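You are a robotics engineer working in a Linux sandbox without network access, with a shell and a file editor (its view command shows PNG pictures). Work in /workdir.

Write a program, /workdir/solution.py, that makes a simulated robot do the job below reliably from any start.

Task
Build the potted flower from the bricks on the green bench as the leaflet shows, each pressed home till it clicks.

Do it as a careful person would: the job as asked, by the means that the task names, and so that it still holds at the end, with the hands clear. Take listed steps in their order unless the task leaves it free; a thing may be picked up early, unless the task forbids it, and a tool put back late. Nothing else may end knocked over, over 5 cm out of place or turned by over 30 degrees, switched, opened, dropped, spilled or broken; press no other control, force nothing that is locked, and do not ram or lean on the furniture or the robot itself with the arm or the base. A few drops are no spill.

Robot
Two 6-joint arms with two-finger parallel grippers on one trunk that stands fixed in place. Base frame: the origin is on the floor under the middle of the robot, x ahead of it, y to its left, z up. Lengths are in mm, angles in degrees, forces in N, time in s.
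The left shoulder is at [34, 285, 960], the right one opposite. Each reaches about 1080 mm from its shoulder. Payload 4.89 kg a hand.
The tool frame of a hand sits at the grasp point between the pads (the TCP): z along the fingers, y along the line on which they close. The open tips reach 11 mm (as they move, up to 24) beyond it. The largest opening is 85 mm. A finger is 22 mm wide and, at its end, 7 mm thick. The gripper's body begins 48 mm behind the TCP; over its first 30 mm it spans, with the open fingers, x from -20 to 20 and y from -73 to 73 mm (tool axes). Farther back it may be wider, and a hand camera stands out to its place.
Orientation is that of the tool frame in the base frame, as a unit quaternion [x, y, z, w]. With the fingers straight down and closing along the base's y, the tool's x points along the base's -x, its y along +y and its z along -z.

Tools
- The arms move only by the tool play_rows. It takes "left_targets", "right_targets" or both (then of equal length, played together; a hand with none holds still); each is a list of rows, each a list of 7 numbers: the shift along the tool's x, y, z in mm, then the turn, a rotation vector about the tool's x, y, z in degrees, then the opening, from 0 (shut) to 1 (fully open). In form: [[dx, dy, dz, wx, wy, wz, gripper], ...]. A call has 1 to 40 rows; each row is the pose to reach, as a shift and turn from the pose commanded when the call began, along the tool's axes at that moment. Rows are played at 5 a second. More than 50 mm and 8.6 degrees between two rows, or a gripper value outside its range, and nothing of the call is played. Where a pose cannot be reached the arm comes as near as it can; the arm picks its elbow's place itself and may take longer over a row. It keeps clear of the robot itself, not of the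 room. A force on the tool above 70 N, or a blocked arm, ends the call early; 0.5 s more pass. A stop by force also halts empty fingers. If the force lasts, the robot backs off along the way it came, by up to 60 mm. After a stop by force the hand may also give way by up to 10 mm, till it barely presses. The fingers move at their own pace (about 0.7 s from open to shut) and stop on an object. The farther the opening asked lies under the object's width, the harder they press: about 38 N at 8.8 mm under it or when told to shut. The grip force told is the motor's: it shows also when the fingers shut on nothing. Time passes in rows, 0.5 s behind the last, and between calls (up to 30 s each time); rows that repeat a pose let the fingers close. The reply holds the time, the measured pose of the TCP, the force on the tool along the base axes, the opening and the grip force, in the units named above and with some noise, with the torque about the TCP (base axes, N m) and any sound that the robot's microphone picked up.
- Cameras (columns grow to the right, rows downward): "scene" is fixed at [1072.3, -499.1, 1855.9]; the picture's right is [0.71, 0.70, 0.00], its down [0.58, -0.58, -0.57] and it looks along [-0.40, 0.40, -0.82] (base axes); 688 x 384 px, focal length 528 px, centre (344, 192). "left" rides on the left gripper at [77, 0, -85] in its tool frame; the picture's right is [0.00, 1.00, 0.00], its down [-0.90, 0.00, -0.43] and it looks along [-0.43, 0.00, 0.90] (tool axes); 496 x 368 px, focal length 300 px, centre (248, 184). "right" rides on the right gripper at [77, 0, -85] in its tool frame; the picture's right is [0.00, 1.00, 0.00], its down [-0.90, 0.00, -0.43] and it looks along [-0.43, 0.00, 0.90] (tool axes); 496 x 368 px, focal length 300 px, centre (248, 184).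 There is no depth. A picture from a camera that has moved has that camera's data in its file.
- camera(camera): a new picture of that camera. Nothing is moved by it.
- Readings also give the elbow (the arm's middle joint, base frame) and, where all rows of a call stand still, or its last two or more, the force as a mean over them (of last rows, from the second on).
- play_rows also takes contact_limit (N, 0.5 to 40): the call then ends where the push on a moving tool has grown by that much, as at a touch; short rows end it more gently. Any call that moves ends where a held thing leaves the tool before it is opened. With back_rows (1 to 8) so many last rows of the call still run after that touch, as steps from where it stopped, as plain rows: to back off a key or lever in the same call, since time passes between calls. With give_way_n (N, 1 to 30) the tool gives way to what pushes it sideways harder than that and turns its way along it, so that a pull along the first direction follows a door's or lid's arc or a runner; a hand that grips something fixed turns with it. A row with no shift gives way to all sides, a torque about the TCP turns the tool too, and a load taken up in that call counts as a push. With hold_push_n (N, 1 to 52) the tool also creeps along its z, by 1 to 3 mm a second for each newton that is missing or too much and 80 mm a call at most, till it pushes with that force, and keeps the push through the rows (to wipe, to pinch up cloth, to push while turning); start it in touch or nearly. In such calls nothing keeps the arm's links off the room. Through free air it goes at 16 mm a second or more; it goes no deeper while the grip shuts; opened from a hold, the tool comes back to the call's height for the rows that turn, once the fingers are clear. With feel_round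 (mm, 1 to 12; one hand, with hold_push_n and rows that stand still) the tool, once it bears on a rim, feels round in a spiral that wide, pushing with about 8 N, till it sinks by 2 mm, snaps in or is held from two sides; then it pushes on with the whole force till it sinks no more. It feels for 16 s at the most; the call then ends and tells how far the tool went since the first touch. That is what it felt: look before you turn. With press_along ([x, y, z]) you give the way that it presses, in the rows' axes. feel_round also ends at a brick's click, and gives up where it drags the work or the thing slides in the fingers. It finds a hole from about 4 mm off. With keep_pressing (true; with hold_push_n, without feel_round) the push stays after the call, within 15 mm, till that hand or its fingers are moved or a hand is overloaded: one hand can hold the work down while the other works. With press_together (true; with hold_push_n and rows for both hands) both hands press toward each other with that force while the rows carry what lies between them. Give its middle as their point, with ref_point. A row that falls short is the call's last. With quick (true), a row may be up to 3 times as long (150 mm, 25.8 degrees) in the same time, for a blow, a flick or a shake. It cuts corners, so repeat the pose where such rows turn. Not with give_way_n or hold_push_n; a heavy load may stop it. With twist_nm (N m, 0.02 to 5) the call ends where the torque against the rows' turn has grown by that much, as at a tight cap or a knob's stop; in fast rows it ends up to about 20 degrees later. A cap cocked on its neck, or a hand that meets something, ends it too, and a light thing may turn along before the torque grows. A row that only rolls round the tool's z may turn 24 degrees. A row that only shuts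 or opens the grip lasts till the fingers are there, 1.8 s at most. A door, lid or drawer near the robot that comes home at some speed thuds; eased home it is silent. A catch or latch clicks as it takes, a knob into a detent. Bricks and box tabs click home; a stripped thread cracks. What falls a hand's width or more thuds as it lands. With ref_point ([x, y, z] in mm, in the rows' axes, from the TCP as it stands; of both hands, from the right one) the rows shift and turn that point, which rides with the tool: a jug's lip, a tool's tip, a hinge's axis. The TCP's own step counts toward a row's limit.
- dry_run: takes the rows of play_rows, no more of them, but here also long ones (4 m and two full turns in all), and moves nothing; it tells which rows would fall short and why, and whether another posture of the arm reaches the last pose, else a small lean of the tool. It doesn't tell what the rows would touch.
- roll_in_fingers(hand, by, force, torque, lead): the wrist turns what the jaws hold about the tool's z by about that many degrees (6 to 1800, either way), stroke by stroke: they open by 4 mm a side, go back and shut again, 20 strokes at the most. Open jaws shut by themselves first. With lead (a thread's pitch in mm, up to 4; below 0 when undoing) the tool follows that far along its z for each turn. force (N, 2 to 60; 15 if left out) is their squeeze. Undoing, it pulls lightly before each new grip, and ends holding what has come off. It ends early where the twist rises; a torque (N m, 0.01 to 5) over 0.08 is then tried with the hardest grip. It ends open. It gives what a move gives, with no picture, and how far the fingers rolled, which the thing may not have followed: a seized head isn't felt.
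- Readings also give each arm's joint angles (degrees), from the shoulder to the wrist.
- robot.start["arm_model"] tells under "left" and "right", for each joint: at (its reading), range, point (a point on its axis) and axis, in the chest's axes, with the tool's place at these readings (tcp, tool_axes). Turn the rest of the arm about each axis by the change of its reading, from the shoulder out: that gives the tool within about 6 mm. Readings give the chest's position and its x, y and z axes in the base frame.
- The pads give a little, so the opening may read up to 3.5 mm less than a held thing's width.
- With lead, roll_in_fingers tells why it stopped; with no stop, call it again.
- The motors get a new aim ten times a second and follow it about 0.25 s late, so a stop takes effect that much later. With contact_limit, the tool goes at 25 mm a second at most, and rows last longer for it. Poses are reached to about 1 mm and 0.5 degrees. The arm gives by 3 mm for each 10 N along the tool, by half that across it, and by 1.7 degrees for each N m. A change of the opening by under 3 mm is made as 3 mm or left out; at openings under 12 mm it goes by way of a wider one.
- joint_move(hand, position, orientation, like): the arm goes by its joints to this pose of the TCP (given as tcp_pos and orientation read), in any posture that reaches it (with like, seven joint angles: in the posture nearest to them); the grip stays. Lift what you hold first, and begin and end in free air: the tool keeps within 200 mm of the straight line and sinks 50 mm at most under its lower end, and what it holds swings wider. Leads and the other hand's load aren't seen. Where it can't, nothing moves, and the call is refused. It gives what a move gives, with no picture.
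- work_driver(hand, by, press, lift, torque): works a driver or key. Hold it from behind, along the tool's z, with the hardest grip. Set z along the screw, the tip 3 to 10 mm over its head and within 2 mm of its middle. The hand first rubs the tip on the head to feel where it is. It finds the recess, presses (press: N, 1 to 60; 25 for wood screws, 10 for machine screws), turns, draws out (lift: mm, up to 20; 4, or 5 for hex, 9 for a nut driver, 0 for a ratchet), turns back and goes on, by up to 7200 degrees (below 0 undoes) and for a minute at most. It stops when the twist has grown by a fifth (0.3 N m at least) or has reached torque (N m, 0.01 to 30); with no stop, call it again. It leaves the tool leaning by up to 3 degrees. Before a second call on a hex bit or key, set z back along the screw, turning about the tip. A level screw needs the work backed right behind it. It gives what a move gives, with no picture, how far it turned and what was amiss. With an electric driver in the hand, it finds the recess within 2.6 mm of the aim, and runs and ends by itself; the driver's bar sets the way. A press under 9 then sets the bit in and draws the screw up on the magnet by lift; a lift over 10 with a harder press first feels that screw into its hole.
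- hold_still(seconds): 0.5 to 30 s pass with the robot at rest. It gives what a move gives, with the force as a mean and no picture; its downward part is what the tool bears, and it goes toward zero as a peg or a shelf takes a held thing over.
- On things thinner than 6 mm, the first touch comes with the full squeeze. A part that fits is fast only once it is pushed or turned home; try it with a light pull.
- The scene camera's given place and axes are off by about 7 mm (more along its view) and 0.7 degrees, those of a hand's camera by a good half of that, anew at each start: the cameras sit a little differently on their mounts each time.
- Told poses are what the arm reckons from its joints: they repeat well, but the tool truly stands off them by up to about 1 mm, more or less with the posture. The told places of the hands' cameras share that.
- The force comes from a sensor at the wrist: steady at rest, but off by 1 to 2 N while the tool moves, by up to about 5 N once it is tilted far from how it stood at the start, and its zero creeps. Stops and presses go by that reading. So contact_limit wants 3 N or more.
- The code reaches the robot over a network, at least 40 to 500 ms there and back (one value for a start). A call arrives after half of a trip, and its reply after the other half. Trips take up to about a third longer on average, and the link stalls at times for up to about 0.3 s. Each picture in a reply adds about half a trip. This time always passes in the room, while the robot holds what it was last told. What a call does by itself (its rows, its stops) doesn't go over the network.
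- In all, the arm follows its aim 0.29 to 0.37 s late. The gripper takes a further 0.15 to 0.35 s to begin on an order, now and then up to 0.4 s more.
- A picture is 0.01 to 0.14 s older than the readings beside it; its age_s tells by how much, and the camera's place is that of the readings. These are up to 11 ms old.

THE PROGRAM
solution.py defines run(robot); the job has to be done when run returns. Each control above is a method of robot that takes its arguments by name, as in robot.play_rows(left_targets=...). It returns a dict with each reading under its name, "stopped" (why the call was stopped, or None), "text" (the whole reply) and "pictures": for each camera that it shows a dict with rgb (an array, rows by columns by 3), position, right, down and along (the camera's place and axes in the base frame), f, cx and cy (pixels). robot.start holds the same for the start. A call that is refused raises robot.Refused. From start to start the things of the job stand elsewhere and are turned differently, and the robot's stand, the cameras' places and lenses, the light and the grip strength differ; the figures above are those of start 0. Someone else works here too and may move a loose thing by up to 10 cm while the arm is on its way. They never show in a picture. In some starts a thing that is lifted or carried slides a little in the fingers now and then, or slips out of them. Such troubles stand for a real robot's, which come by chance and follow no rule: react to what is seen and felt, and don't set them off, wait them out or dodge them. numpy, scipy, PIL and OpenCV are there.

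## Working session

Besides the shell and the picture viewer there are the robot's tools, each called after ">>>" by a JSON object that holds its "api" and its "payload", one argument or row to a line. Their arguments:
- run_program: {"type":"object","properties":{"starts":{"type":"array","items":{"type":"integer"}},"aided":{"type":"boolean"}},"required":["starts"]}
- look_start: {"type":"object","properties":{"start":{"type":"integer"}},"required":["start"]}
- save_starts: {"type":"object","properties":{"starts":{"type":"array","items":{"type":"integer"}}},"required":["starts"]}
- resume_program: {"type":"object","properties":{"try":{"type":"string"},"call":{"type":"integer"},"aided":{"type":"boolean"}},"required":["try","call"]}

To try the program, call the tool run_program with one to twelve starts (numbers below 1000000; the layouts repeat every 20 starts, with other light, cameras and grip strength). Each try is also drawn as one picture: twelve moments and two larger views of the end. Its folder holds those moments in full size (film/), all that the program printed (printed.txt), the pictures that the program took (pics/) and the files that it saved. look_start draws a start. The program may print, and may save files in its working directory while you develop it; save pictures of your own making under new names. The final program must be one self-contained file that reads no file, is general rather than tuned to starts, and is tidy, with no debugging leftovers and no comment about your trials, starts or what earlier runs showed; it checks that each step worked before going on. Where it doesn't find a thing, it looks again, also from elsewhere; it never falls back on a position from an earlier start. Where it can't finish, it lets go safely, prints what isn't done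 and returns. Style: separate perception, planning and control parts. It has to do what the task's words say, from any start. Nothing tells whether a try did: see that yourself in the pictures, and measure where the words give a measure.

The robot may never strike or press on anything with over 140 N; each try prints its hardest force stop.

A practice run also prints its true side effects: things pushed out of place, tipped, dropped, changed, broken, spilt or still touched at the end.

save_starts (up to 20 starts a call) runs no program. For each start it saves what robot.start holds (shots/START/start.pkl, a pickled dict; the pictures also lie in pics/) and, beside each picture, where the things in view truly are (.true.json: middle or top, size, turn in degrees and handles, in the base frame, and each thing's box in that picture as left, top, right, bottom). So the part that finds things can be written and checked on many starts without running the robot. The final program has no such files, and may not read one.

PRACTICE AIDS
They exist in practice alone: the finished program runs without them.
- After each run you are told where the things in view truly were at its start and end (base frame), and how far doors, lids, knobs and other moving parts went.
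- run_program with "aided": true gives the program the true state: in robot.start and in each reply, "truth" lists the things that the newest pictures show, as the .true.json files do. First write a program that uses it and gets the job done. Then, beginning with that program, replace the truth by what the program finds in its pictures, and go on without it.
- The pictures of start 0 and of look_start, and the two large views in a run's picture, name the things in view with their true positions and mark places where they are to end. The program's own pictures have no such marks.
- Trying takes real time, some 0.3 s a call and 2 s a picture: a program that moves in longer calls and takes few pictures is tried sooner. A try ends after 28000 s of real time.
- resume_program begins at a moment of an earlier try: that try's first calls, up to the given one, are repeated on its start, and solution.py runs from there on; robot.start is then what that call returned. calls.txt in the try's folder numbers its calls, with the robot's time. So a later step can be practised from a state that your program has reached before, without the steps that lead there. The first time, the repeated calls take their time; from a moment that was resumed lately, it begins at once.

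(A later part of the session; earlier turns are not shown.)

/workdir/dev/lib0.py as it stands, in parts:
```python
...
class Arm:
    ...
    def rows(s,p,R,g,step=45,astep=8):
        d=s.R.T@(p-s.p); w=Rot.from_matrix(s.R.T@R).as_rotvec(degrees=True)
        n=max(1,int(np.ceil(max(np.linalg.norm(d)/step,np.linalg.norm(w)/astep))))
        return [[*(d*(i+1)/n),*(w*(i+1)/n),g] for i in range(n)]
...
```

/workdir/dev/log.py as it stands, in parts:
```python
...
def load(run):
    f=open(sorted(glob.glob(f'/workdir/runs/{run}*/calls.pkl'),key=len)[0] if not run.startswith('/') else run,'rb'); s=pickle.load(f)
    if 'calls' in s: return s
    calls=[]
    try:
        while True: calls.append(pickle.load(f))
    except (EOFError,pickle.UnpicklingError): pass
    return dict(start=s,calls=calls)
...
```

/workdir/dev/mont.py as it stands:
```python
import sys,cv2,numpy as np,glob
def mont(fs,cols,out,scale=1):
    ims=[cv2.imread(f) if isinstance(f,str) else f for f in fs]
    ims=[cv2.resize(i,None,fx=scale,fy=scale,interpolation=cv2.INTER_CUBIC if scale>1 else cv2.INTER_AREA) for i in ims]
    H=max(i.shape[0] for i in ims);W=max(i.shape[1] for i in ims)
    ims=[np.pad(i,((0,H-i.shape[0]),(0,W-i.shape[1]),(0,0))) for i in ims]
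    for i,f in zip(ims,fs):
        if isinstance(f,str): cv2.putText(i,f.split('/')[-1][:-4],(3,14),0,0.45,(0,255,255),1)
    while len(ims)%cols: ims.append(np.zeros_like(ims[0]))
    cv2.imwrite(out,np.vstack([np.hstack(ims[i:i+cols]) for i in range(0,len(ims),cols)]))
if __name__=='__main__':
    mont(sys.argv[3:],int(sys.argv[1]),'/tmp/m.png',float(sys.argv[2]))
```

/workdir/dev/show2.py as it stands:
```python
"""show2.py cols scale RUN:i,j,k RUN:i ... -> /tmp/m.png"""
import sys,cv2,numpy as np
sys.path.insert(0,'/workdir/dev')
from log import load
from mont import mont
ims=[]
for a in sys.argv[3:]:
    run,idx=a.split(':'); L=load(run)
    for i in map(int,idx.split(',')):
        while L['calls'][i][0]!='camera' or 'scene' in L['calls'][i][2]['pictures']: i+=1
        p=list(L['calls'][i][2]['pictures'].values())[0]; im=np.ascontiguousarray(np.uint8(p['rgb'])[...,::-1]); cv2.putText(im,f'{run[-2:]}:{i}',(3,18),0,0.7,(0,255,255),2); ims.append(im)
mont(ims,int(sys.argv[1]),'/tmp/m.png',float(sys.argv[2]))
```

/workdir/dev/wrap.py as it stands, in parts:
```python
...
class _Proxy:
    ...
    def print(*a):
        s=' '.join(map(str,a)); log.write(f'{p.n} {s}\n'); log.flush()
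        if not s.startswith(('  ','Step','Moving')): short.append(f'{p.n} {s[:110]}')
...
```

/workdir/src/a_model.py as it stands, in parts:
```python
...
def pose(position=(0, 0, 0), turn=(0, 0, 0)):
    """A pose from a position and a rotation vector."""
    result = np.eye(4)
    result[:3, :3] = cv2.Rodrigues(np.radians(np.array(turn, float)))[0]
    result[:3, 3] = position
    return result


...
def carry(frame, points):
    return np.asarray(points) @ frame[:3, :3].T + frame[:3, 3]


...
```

View /tmp/m.png

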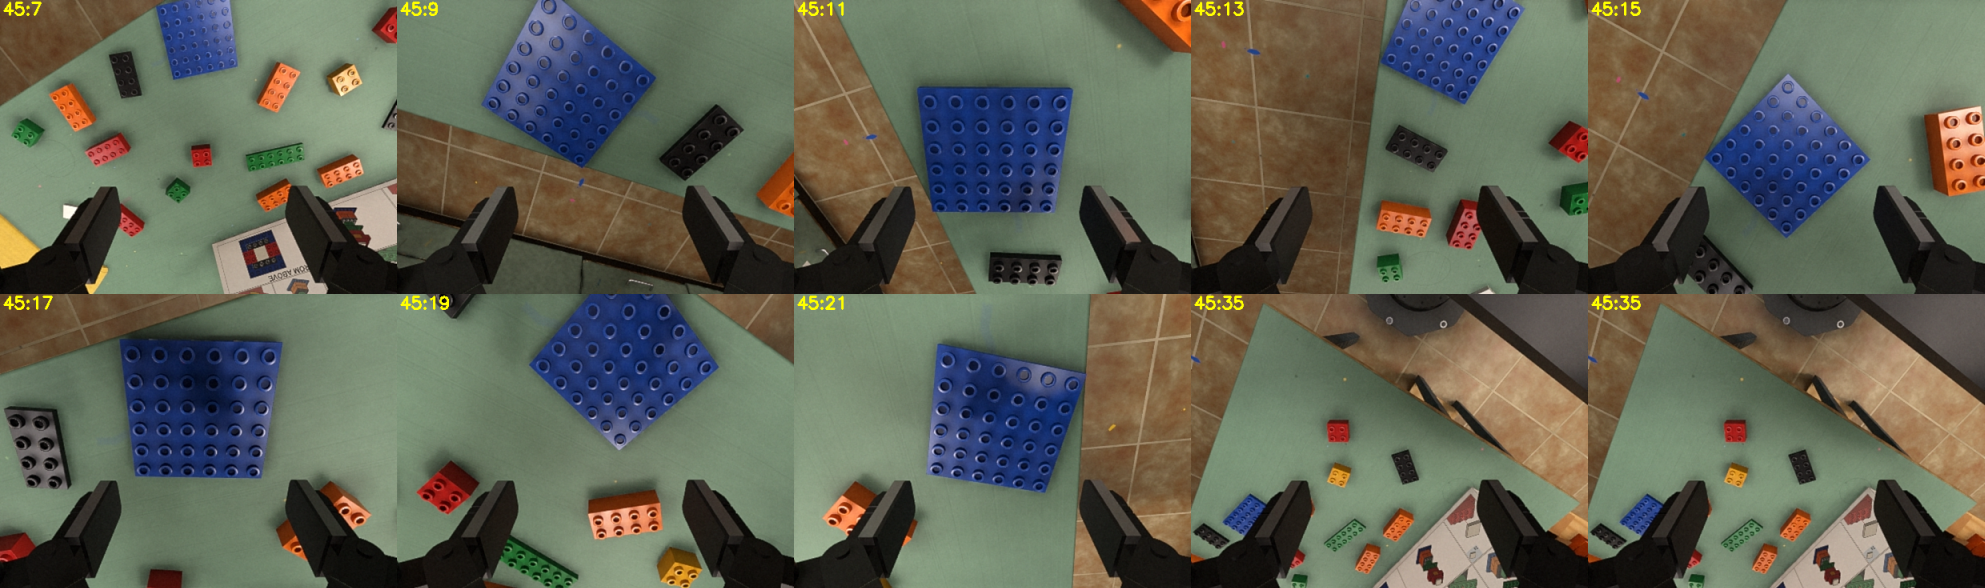

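```bash
cd /workdir; for s in 42 49 53 59 41; do echo "== $s"; grep -E "slid|fingertips|end .*\[\]|stick|Step|sprung" runs/023_start$s/log.txt | sed 's/is pressed home.//; s/  */ /g' | cut -c1-60 | tr '\n' '|' | fold -w 4000; echo; done; python3 dev/log.py 023_start42 428 446 | cut -c1-150;  python3 dev/log.py 023_start40 90 100 | cut -c1-150
```

```text
== 42
155 Step 2: the orange 2x4 brick |179 Step 2: the orange 2x4 brick |206 slid -8.3 [-8.3]|217 fingertips -0.2 []|225 fingertips 0.2 []|233 fingertips 0.1 []|236 Step 3: the orange 2x4 brick |263 slid -12.8 [-13.]|274 fingertips 0.1 []|282 fingertips 0.2 []|290 fingertips 0.0 []|293 Step 3: the orange 2x4 brick |312 slid -9.2 []|323 fingertips 0.1 [-0.1]|326 Step 4: the black 2x4 plate |346 slid -12.1 []|357 fingertips 0.1 [-0.1]|360 Step 4: the black 2x4 plate |381 Step 5: the green 2x2 brick |403 Step 6: the green 2x6 plate |423 Step 7: the green 2x2 brick |443 Step 8: the red 2x4 brick |463 Step 9: the yellow 2x2 brick |481 Step 9: the red 2x2 brick |499 Step 9: the red 2x2 brick |518 slid -8.4 [-8.5]|529 fingertips 0.4 []|537 fingertips 0.1 []|540 Step 10: the red 2x4 brick |562 Step 11: the white 2x2 tile |562 A joint may have sprung, so the flower gets a last press|569 fingertips 0.3 []|576 fingertips 0.2 []|
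== 49
88 stick [0.91 0.3 0.9 ]|100 fingertips -0.1 []|108 fingertips -0.1 []|116 fingertips -0.1 []|119 Step 2: the orange 2x4 brick |140 Step 2: the orange 2x4 brick |160 Step 3: the orange 2x4 brick |181 Step 3: the orange 2x4 brick |204 Step 4: the black 2x4 plate |230 Step 4: the black 2x4 plate |249 Step 5: the green 2x2 brick |274 Step 6: the green 2x6 plate |294 Step 7: the green 2x2 brick |314 Step 8: the red 2x4 brick |334 Step 9: the yellow 2x2 brick |352 Step 9: the red 2x2 brick |371 Step 9: the red 2x2 brick |390 end 0.3 []|395 end 0.3 []|398 stick [0.82 0.48 0.82]|410 fingertips -0.1 [-0.4]|413 Step 10: the red 2x4 brick |438 Step 11: the white 2x2 tile |
== 53
88 stick [0.9 0.9 0.37]|90 stick [0.91 0.92 0.21]|184 Step 2: the orange 2x4 brick |205 slid -5.7 []|216 fingertips -0.1 [-0.3]|219 Step 2: the orange 2x4 brick |241 Step 3: the orange 2x4 brick |259 slid -16.6 [-16.9]|270 fingertips 0.0 []|278 fingertips 0.1 []|286 fingertips 0.0 []|289 Step 3: the orange 2x4 brick |309 slid -12.4 []|320 fingertips 0.2 [0.]|323 Step 4: the black 2x4 plate |343 slid -14.7 []|354 fingertips 0.0 [-0.4]|357 Step 4: the black 2x4 plate |377 Step 5: the green 2x2 brick |411 Step 6: the green 2x6 plate |432 Step 7: the green 2x2 brick |453 Step 8: the red 2x4 brick |474 Step 9: the yellow 2x2 brick |492 Step 9: the red 2x2 brick |510 Step 9: the red 2x2 brick |528 slid -8.5 [-8.5]|539 fingertips 0.1 []|547 fingertips 0.2 []|550 Step 10: the red 2x4 brick |571 Step 11: the white 2x2 tile |
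== 59
131 end -1.4 []|136 end -1.5 []|139 stick [0.9 0.33 0.87]|151 fingertips -0.2 [-0.1]|154 Step 2: the orange 2x4 brick |178 end -2.1 []|183 end -2.0 []|186 stick [0.85 0.2 0.88]|198 fingertips 0.2 [0.]|201 Step 2: the orange 2x4 brick |218 end 1.7 []|223 end -1.8 []|226 stick [0.77 0.28 0.76]|242 fingertips 0.2 [0.]|245 Step 3: the orange 2x4 brick |263 slid -8.2 [-8.4]|274 fingertips 0.1 []|282 fingertips 0.0 []|290 fingertips -0.1 []|293 Step 3: the orange 2x4 brick |313 slid -12.6 []|324 fingertips -0.1 [-0.3]|327 Step 4: the black 2x4 plate |347 slid -11.6 []|358 fingertips 0.0 [-0.3]|361 Step 4: the black 2x4 plate |381 Step 5: the green 2x2 brick |407 Step 6: the green 2x6 plate |427 Step 7: the green 2x2 brick |447 Step 8: the red 2x4 brick |467 Step 9: the yellow 2x2 brick |485 Step 9: the red 2x2 brick |506 Step 9: the red 2x2 brick |525 end -2.0 []|530 end -2.1 []|533 stick [0.75 0.37 0.74]|545 fingertips -0.1 [-0.3]|548 Step 10: the red 2x4 brick |571 Step 11: the white 2x2 tile |
== 41
141 Step 2: the orange 2x4 brick |163 Step 2: the orange 2x4 brick |184 Step 3: the orange 2x4 brick |205 Step 3: the orange 2x4 brick |225 slid -7.2 [-7.5]|236 fingertips 0.1 []|244 fingertips 0.2 []|252 fingertips -0.0 []|255 Step 4: the black 2x4 plate |276 slid -6.3 [-6.1]|287 fingertips -0.0 []|295 fingertips 0.2 []|303 fingertips -0.1 []|306 Step 4: the black 2x4 plate |330 Step 5: the green 2x2 brick |352 Step 6: the green 2x6 plate |378 Step 7: the green 2x2 brick |398 Step 8: the red 2x4 brick |418 Step 9: the yellow 2x2 brick |436 Step 9: the red 2x2 brick |453 Step 9: the red 2x2 brick |475 Step 10: the red 2x4 brick |496 Step 11: the white 2x2 tile |
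428 t969 play r n5 g0  p[465.2  45.  799.5] (79, 0) F[-0.4 -0.1 -1.5] w31.5  
429 t973 play r n16 g0  p[631.4  76.6 893.7] (8, 0) F[-0.5  0.  -1.1] w31.5  
430 camera right
431 t975 play r n3 g0  p[630.8  76.4 895.8] (8, 0) F[-0.2  0.4 -1.7] w31.5  
432 t978 play r n10 g0 {'contact_limit': 5.0} p[630.5  76.4 870.7] (8, 0) F[-0.2  0.  -0.6] w31.5  
433 t980 play r n3 g0  p[631.5  77.  870.9] (7, 0) F[-0.4  0.3 -1. ] w31.5  
434 t981 play r n3 g0  p[630.4  76.3 870.8] (8, 0) F[-0.5  0.  -0.9] w31.5  
435 t983 play r n4 g0 {'contact_limit': 4} p[630.6  76.3 868. ] (8, 0) F[-0.2  0.1 -0.8] w31.5  stopped in row 4 (right hand): the force on the tool c
436 t985 play r n6 g0 {'hold_push_n': 8} p[630.6  76.2 865.4] (8, 0) F[0.  1.1 8.3] w31.5 click, pop 
437 t987 play r n6 g0 {'hold_push_n': 14} p[630.6  76.3 865.3] (8, 0) F[-0.9  0.2 14. ] w31.5 click 
438 t990 play r n6 g0 {'hold_push_n': 21} p[630.7  76.4 864.9] (8, 0) F[-2.3 -0.9 20.1] w31.5  
439 t992 play r n6 g0 {'hold_push_n': 1} p[630.8  76.4 865. ] (8, 0) F[-0.4 -0.1  1.5] w31.5  
440 t994 play r n3 g44  p[630.9  76.4 864.4] (8, 0) F[-0.2  0.4 -0.8] w43.8  
441 t996 play r n6 g44  p[630.5  76.4 919.8] (8, 0) F[-0.4  0.2 -1.4] w43.8  
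442 camera right
443 t1001 play r n17 g44  p[742.8 128.5 823.7] (-249, 0) F[-0.5  0.2 -1. ] w43.8  
444 camera right
445 t1004 play r n5 g44  p[742.  129.1 793.2] (-249, 0) F[-0.4 -0.2 -0.5] w43.8  
90 t212 play r n6 g76  p[600.6 -13.7 826.3] (81, 0) F[ 0.1 -0.1 -0.3] w76.3  
91 camera right
92 t216 play r n11 g44  p[284.2  15.4 826. ] (86, 0) F[ 0.1 -0.2  0.3] w44.4  
93 camera right
94 t218 play r n5 g44  p[285.6  16.  793.4] (86, 0) F[0.  0.  0.5] w44.4  
95 t221 play r n9 g44 {'contact_limit': 5.0} p[284.9  15.3 769.9] (86, 0) F[ 0.1 -0.4  0.9] w44.4  
96 t223 play r n3 g0  p[284.8  15.3 769.9] (86, 0) F[ 0.  -0.2  0.5] w0.0  
97 t225 play r n3 g44  p[284.8  15.3 769.9] (86, 0) F[ 0.3 -0.2  0.7] w44.4  
98 t226 hold r n1 g0 {'seconds': 1.0} p[284.8  15.3 769.9] (86, 0) F[0.3 0.1 0.7] w44.4  
99 t228 play r n5 g44  p[284.6  15.2 799.5] (86, 0) F[ 0.4  0.3 -0.9] w44.4  
```

```bash
cd /workdir; python3 dev/log.py 023_start53 58 95 | cut -c1-150; awk '$1>50 && $1<130' runs/023_start53/log.txt | cut -c1-150;  python3 dev/show2.py 4 0.9 023_start40:93,100 023_start53:70,76
```

```text
58 camera right
59 t149 play r n19 g44  p[931.5  33.4 822.5] (-175, 25) F[ 1.1  0.1 -1. ] w43.7  
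60 camera right
61 t151 play r n5 g44  p[931.7  32.1 791.8] (-176, 25) F[ 1.5  0.1 -1.3] w43.7  
62 t154 play r n12 g44 {'contact_limit': 5.0} p[932.2  31.6 764.7] (-175, 25) F[ 1.1 -0.2 -0.6] w43.7  stopped in row 12 (right hand): the force on th
63 t155 play r n3 g44  p[931.6  31.7 768.5] (-175, 25) F[ 1.4  0.2 -1.4] w43.7  
64 t156 play r n3 g44  p[931.4  31.9 767.1] (-176, 25) F[ 1.5 -0.1 -1.6] w43.7  
65 t158 play r n3 g0  p[931.4  31.9 767.3] (-176, 25) F[ 1.2  0.6 -0.7] w31.7  
66 t160 play r n5 g0  p[931.6  31.6 797.4] (-176, 25) F[ 0.9 -0.1 -1.8] w31.7  
67 t164 play r n34 g0  p[ 691.9  -72.6 1027.4] (-219, 25) F[ 0.  -1.1 -1.8] w0.0 thud stopped in row 17 (right hand): the held thing left the tool; th
68 t166 hold r n1 g0 {'seconds': 1.0} p[ 691.7  -71.8 1027.3] (-219, 25) F[ 0.  -0.9 -2.2] w0.0  
69 t168 play r n8 g85  p[ 675.  -105.6 1020.6] (-243, 0) F[-0.3  0.3  0.3] w85.2  
70 camera right
71 t175 play r n24 g85  p[815.4   8.5 907.9] (-41, 12) F[-0.3  0.4  1.2] w85.2  
72 t179 play r n16 g85  p[900.6  80.1 836.3] (-140, 20) F[0.7 0.  0.1] w85.2  
73 camera right
74 t181 play r n9 g85  p[757.7 -65.1 861.8] (-140, 0) F[-0.3  0.1  0.5] w85.2  
75 camera right
76 t187 play r n20 g85  p[736.7 -42.3 856.4] (-20, -25) F[ 1.3 -0.2 -1.9] w85.2  
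77 camera right
78 t192 play r n17 g85  p[755.7 -68.7 865.7] (80, -25) F[1.  1.5 2.4] w85.2  
79 camera right
80 t199 play r n17 g76  p[760.2 -48.5 830.1] (-17, 0) F[-0.1 -0.1  0.4] w76.3  
81 camera right
82 t201 play r n5 g76  p[760.  -49.5 798.9] (-17, 0) F[ 0.2  0.4 -0.1] w76.3  
83 t204 play r n9 g76 {'contact_limit': 5.0} p[759.8 -49.4 775.6] (-17, 0) F[ 0.1 -0.1 -0.1] w76.3  
84 t206 play r n3 g0  p[759.8 -49.4 775.7] (-17, 0) F[ 0.1  0.  -0.1] w63.6  
85 camera right
86 t207 play r n3 g0  p[760.1 -49.3 782.5] (-17, 0) F[ 0.1 -0.4  0.2] w63.6  
87 camera right
88 t208 play r n3 g0  p[759.9 -49.5 795.5] (-17, 0) F[-0.2 -0.1 -0.4] w63.6  
89 camera right
90 t210 play r n5 g0  p[759.9 -49.5 825.4] (-17, 0) F[-0.3  0.  -0.3] w63.6  
91 t212 play r n7 g0  p[629.9  -0.7 794.7] (-9, 1) F[0.4 0.  0.2] w63.6  
92 camera right
93 t216 play r n16 g0 {'contact_limit': 5.0} p[630.3  -0.1 765.4] (-9, 0) F[-1.1  0.4  0.7] w63.6  stopped in row 13 (right hand): the force on the to
94 t218 play r n3 g76  p[630.2  -0.1 765.4] (-9, 0) F[-0.5  0.5 -0.2] w76.1  
59 Moving the red 2x4 brick to where it is easier to take.
59    1.7 right (25, 0, 0, 0) [940.  33. 750.] [0. 0. 1.] [770.  98. 768.] [-53.  25.]
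68 Trouble: the right arm was stopped in row 17 (right hand): the held thing left the tool.
69 The red 2x4 brick has slipped out of the fingers.
69    [ 692.  -72. 1027.]
80 Moving the red 2x4 brick to where it is easier to take.
80    9.0 right (0, 0, 0, 0) [760. -49. 764.] [ 0.01  0.   -1.  ] [630.  -0. 764.] [-9.  0.]
88    stick [0.9  0.9  0.37]
90    stick [0.91 0.92 0.21]
99 Moving the black 2x4 plate to where it is easier to take.
99    2.0 right (-30, 0, 0, 0) [1030. -165.  743.] [ 0. -0.  1.] [459.  22. 767.] [ 52. -30.]
113 Moving the red 2x4 brick to where it is easier to take.
113    7.5 right (45, 0, 0, 0) [630.   1. 754.] [ 0. -0. -1.] [ 416. -159.  766.] [-55. -45.]
```

View /tmp/m.png

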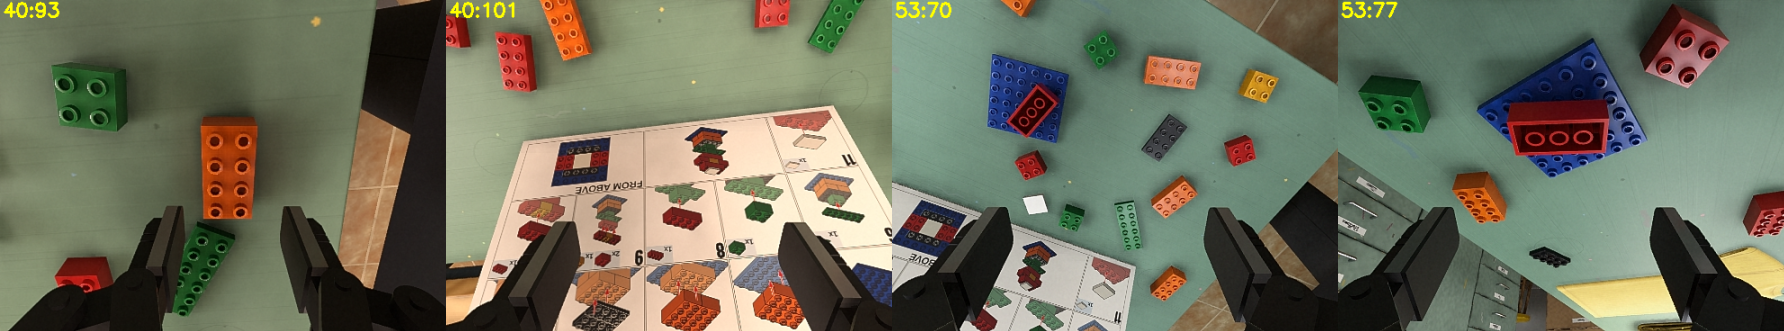

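```bash
cd /workdir; cat > dev/t_carry.py <<'E'
import sys,glob,os; sys.path.insert(0,'/workdir/dev')
from common import *
from log import load
for d in sorted(r for a in sys.argv[1:] for r in glob.glob(f'/workdir/runs/{a}_*')):
    r=os.path.basename(d); L=load(r); prev=L['start']; out=[]
    for i,c in enumerate(L['calls']):
        if c[0]=='play_rows' and 'refused' not in c[2]:
            s='right' if 'right_targets' in c[1] else 'left'; rows=np.array(c[1][s+'_targets'])
            if rows[-1,6]==0 and 10<prev[s+'_width']<70 and prev[s+'_grip_force']>10 and len(rows)>6 and len(c[1])==1:
                T=pose(prev[s+'_tcp_pos']); T[:3,:3]=Rotation.from_quat(prev[s+'_orientation']).as_matrix(); P=carry(T,rows[:,:3])
                out.append(f"{i}:{len(rows)}r {P[:,2].max()-P[-1,2]:.0f}" if P[:,2].max()-P[-1,2]>25 else str(len(rows)))
        if c[0]!='camera' and 'refused' not in c[2]: prev=c[2]
    print(r,' | '.join(out))
E
OMP_NUM_THREADS=1 python3 dev/t_carry.py 023 016 017; cat dev/t_plan.py
```

```text
016_start10 10 | 10 | 17 | 12 | 10 | 17 | 20 | 8 | 17 | 13 | 23 | 11 | 17 | 11 | 9 | 387:22r 25 | 15 | 20
016_start12 9 | 7 | 11 | 11 | 12 | 16 | 10 | 10 | 10 | 14 | 11 | 13 | 12 | 9 | 12 | 15 | 578:13r 154 | 11
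016_start13 14 | 34 | 55:22r 230 | 20 | 19 | 8 | 9 | 19 | 18 | 18 | 12 | 9 | 19 | 13 | 12 | 12 | 11 | 18 | 22 | 11
016_start14 8 | 11 | 15 | 14 | 13 | 11 | 10 | 11 | 7 | 21 | 10 | 13 | 13 | 22 | 14
016_start4 10 | 10 | 17 | 9 | 14 | 13 | 25 | 11 | 8 | 8 | 10 | 13 | 15 | 16 | 16 | 14
016_start9 10 | 12 | 9 | 11 | 16 | 12 | 10 | 10 | 10 | 12 | 13 | 11 | 13 | 15 | 13 | 17
017_start15 14 | 12 | 13 | 11 | 10 | 15 | 19 | 7 | 11 | 11 | 10 | 10 | 15 | 14 | 11 | 17
017_start16 10 | 9 | 7 | 20 | 8 | 10 | 10 | 296:12r 200 | 9 | 300:9r 194 | 12 | 304:12r 200 | 9 | 308:9r 194 | 11 | 314:10r 202 | 9 | 10 | 369:10r 199 | 12 | 373:12r 201 | 9 | 377:9r 195 | 9 | 381:9r 196 | 9 | 387:10r 204 | 7 | 9 | 437:9r 196 | 9 | 441:9r 196 | 9 | 445:9r 196 | 9 | 449:9r 196 | 9 | 455:10r 204 | 7 | 9 | 505:9r 196 | 9 | 509:9r 196 | 9 | 513:9r 193 | 9 | 517:9r 190 | 9 | 523:10r 198 | 7 | 9 | 572:9r 196 | 9 | 576:9r 194 | 9 | 580:9r 194 | 9 | 584:9r 192 | 9 | 14 | 9 | 12 | 7 | 635:12r 202 | 9 | 12 | 7 | 10 | 13 | 647:10r 198 | 9 | 653:9r 195 | 9 | 11 | 12 | 11 | 20 | 8 | 11 | 669:10r 198 | 9 | 11 | 12 | 11 | 20 | 8 | 11 | 687:12r 205 | 738:8r 25 | 8 | 11 | 788:11r 200 | 11 | 792:11r 200 | 11 | 796:11r 196 | 11 | 800:11r 196 | 11 | 806:11r 202
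017_start18 10 | 12 | 13 | 15 | 16 | 16 | 12 | 9 | 11 | 9 | 11 | 11 | 11 | 324:16r 25 | 25 | 14
017_start21 9 | 11 | 14 | 10 | 12 | 7 | 16 | 11 | 392:8r 71 | 10 | 9 | 10 | 11 | 19 | 10 | 13 | 11 | 16 | 11 | 26 | 12
017_start28 8 | 12 | 10 | 15 | 14 | 10 | 7 | 11 | 16 | 9 | 13 | 12 | 14 | 13 | 16 | 16 | 12
017_start32 9 | 7 | 11 | 11 | 12 | 16 | 10 | 11 | 10 | 14 | 11 | 13 | 12 | 9 | 12 | 15
023_start40 7 | 14 | 11 | 11 | 8 | 17 | 18 | 10 | 13 | 10 | 17 | 14 | 11 | 16 | 17 | 23 | 16
023_start41 9 | 11 | 15 | 9 | 12 | 7 | 16 | 11 | 9 | 10 | 19 | 10 | 13 | 11 | 16 | 11 | 13 | 12
023_start42 13 | 31 | 83:22r 50 | 20 | 12 | 126:23r 74 | 9 | 13 | 9 | 13 | 18 | 22 | 13 | 17 | 9 | 16 | 11 | 17 | 15 | 12 | 17
023_start43 9 | 14 | 7 | 15 | 9 | 12 | 10 | 12 | 12 | 16 | 12 | 360:15r 25 | 378:16r 26 | 20 | 14
023_start45 9 | 11 | 10 | 8 | 11 | 10 | 10 | 234:8r 78 | 8 | 24 | 8 | 15 | 8 | 10 | 10 | 15 | 28 | 7 | 17 | 18
023_start47 7 | 7 | 12 | 8 | 16 | 10 | 17 | 10 | 10 | 16 | 11 | 13 | 13 | 13 | 20 | 12
023_start49 10 | 12 | 8 | 11 | 12 | 12 | 10 | 10 | 8 | 12 | 13 | 11 | 13 | 359:15r 25 | 13 | 17
023_start53 15 | 12 | 34 | 91:7r 27 | 20 | 19 | 15 | 19 | 8 | 20 | 19 | 18 | 18 | 12 | 9 | 19 | 15 | 11 | 13 | 13 | 11 | 498:16r 25 | 16 | 13
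023_start56 10 | 9 | 12 | 16 | 11 | 15 | 9 | 13 | 17 | 10 | 12 | 12 | 12 | 18 | 29 | 14 | 14
023_start59 10 | 16 | 11 | 15 | 11 | 19 | 9 | 8 | 8 | 14 | 9 | 11 | 15 | 16 | 24 | 17 | 13
exec(open('/workdir/dev/common.py').read())
from layouts import things
LF=json.load(open('/workdir/dev/leaf2.json'))
def world(s):
    top=Worktop();P=parts_of(things(s));top.base=[p for p in P if p.kind==BASE][0].pose;top.loose=[p for p in P if p.kind!=BASE]
    l=LF[str(s)];top.leaflet=level_pose(l[0],l[1],740,l[2]);top.leaflet_margin=8
    top.note_bench(View(pickle.load(open(f'/workdir/shots/{s}/start.pkl','rb'))['pictures']['scene']))
    return top
if __name__=='__main__':
  for s in map(int,sys.argv[1:]) if sys.argv[1:] else range(20):
    top=world(s);t=time.time();orient_base(top);o=''
    for k in range(12):
        r=best_transfer(top,[p for p in top.loose if not is_handy(top,p,p)],PARKING,[])
        if r is None: break
        c,g,tool=r;q=moved([as_held(g)],tool)[0];p=g.part
        o+=f' [{str(p.kind)[:-6]} {p.middle[:2].round()} {c:.1f}{g.side[0]} {tuple(g.style)[:3]} -> {q.middle[:2].round()}]';top.loose.remove(p);top.loose.append(put_down(q,740))
    o+=''.join(f' [NONE {p.kind} {p.middle.round()}]' for p in top.loose if not is_handy(top,p,p))
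    cs=[]
    for n,sl in enumerate(SLOTS):
        op=[x for p in top.loose if p.kind==sl.kind for x in direct_grasps(top,p,n,top.parts(p))]
        if op: c,g=min(op,key=lambda x:x[0]);top.loose.remove(g.part);cs.append(round(c))
        else: cs.append(None if any(p.kind==sl.kind for p in top.loose) else '-')
        top.built+=1
    print(s,round(time.time()-t),o,''.join(map(str,cs)),flush=True)
```

```bash
cd /workdir && ls && ls dev src && wc -l src/* && diff -r src src_bak_1000 && echo same && cat dev/final.sh && cat dev/make.sh
```

```text
dev
pics
runs
shots
solution.py
src
src_bak_0100
src_bak_0400
src_bak_0650
src_bak_0920
src_bak_1000
start0
dev:
aimlog.py
audit.py
c_held.py
colours.py
common.py
ed.py
exp1.py
far.py
final.sh
layouts.py
leaf.json
leaf2.json
leaf_dev.py
lib0.py
log.py
looks.py
make.sh
mont.py
replay.py
show.py
show2.py
state.py
sticklog.py
t6.py
t_cal.py
t_cal2.py
t_carry.py
t_conf.py
t_det.py
t_dims.py
t_fk.py
t_hand.py
t_hang.py
t_held.py
t_held2.py
t_ik.py
t_leaf.py
t_leaf2.py
t_map.py
t_map2.py
t_mount.py
t_ov.py
t_over.py
t_perch.py
t_plan.py
t_plan2.py
t_probe.py
t_rep.py
t_rep2.py
t_scan.py
t_seat.py
t_slot.py
t_stick.py
t_tile.py
t_top.py
t_under.py
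t_under2.py
trace.py
wrap.py
x_drop.py
x_flip.py
x_hand.py
x_probe.py
x_stick.py

src:
a_model.py
b_see.py
b_see2.py
b_see3.py
c_plan.py
d_control.py
e_job.py
   306 src/a_model.py
   413 src/b_see.py
    56 src/b_see2.py
   533 src/b_see3.py
   518 src/c_plan.py
   120 src/d_control.py
   539 src/e_job.py
  2485 total
same
#!/bin/bash
cd /workdir; cat src/a_model.py src/b_see.py src/b_see2.py src/b_see3.py src/c_plan.py src/d_control.py src/e_job.py | grep -v '# DEBUG' > ${1:-solution.py}; python3 -c "import ast;ast.parse(open('${1:-solution.py}').read())"; wc -l ${1:-solution.py}
#!/bin/bash
cd /workdir; cat src/a_model.py src/b_see.py src/b_see2.py src/b_see3.py src/c_plan.py src/d_control.py src/e_job.py "$@" > solution.py; python3 -c "import ast;ast.parse(open('solution.py').read())"; wc -l solution.py
```

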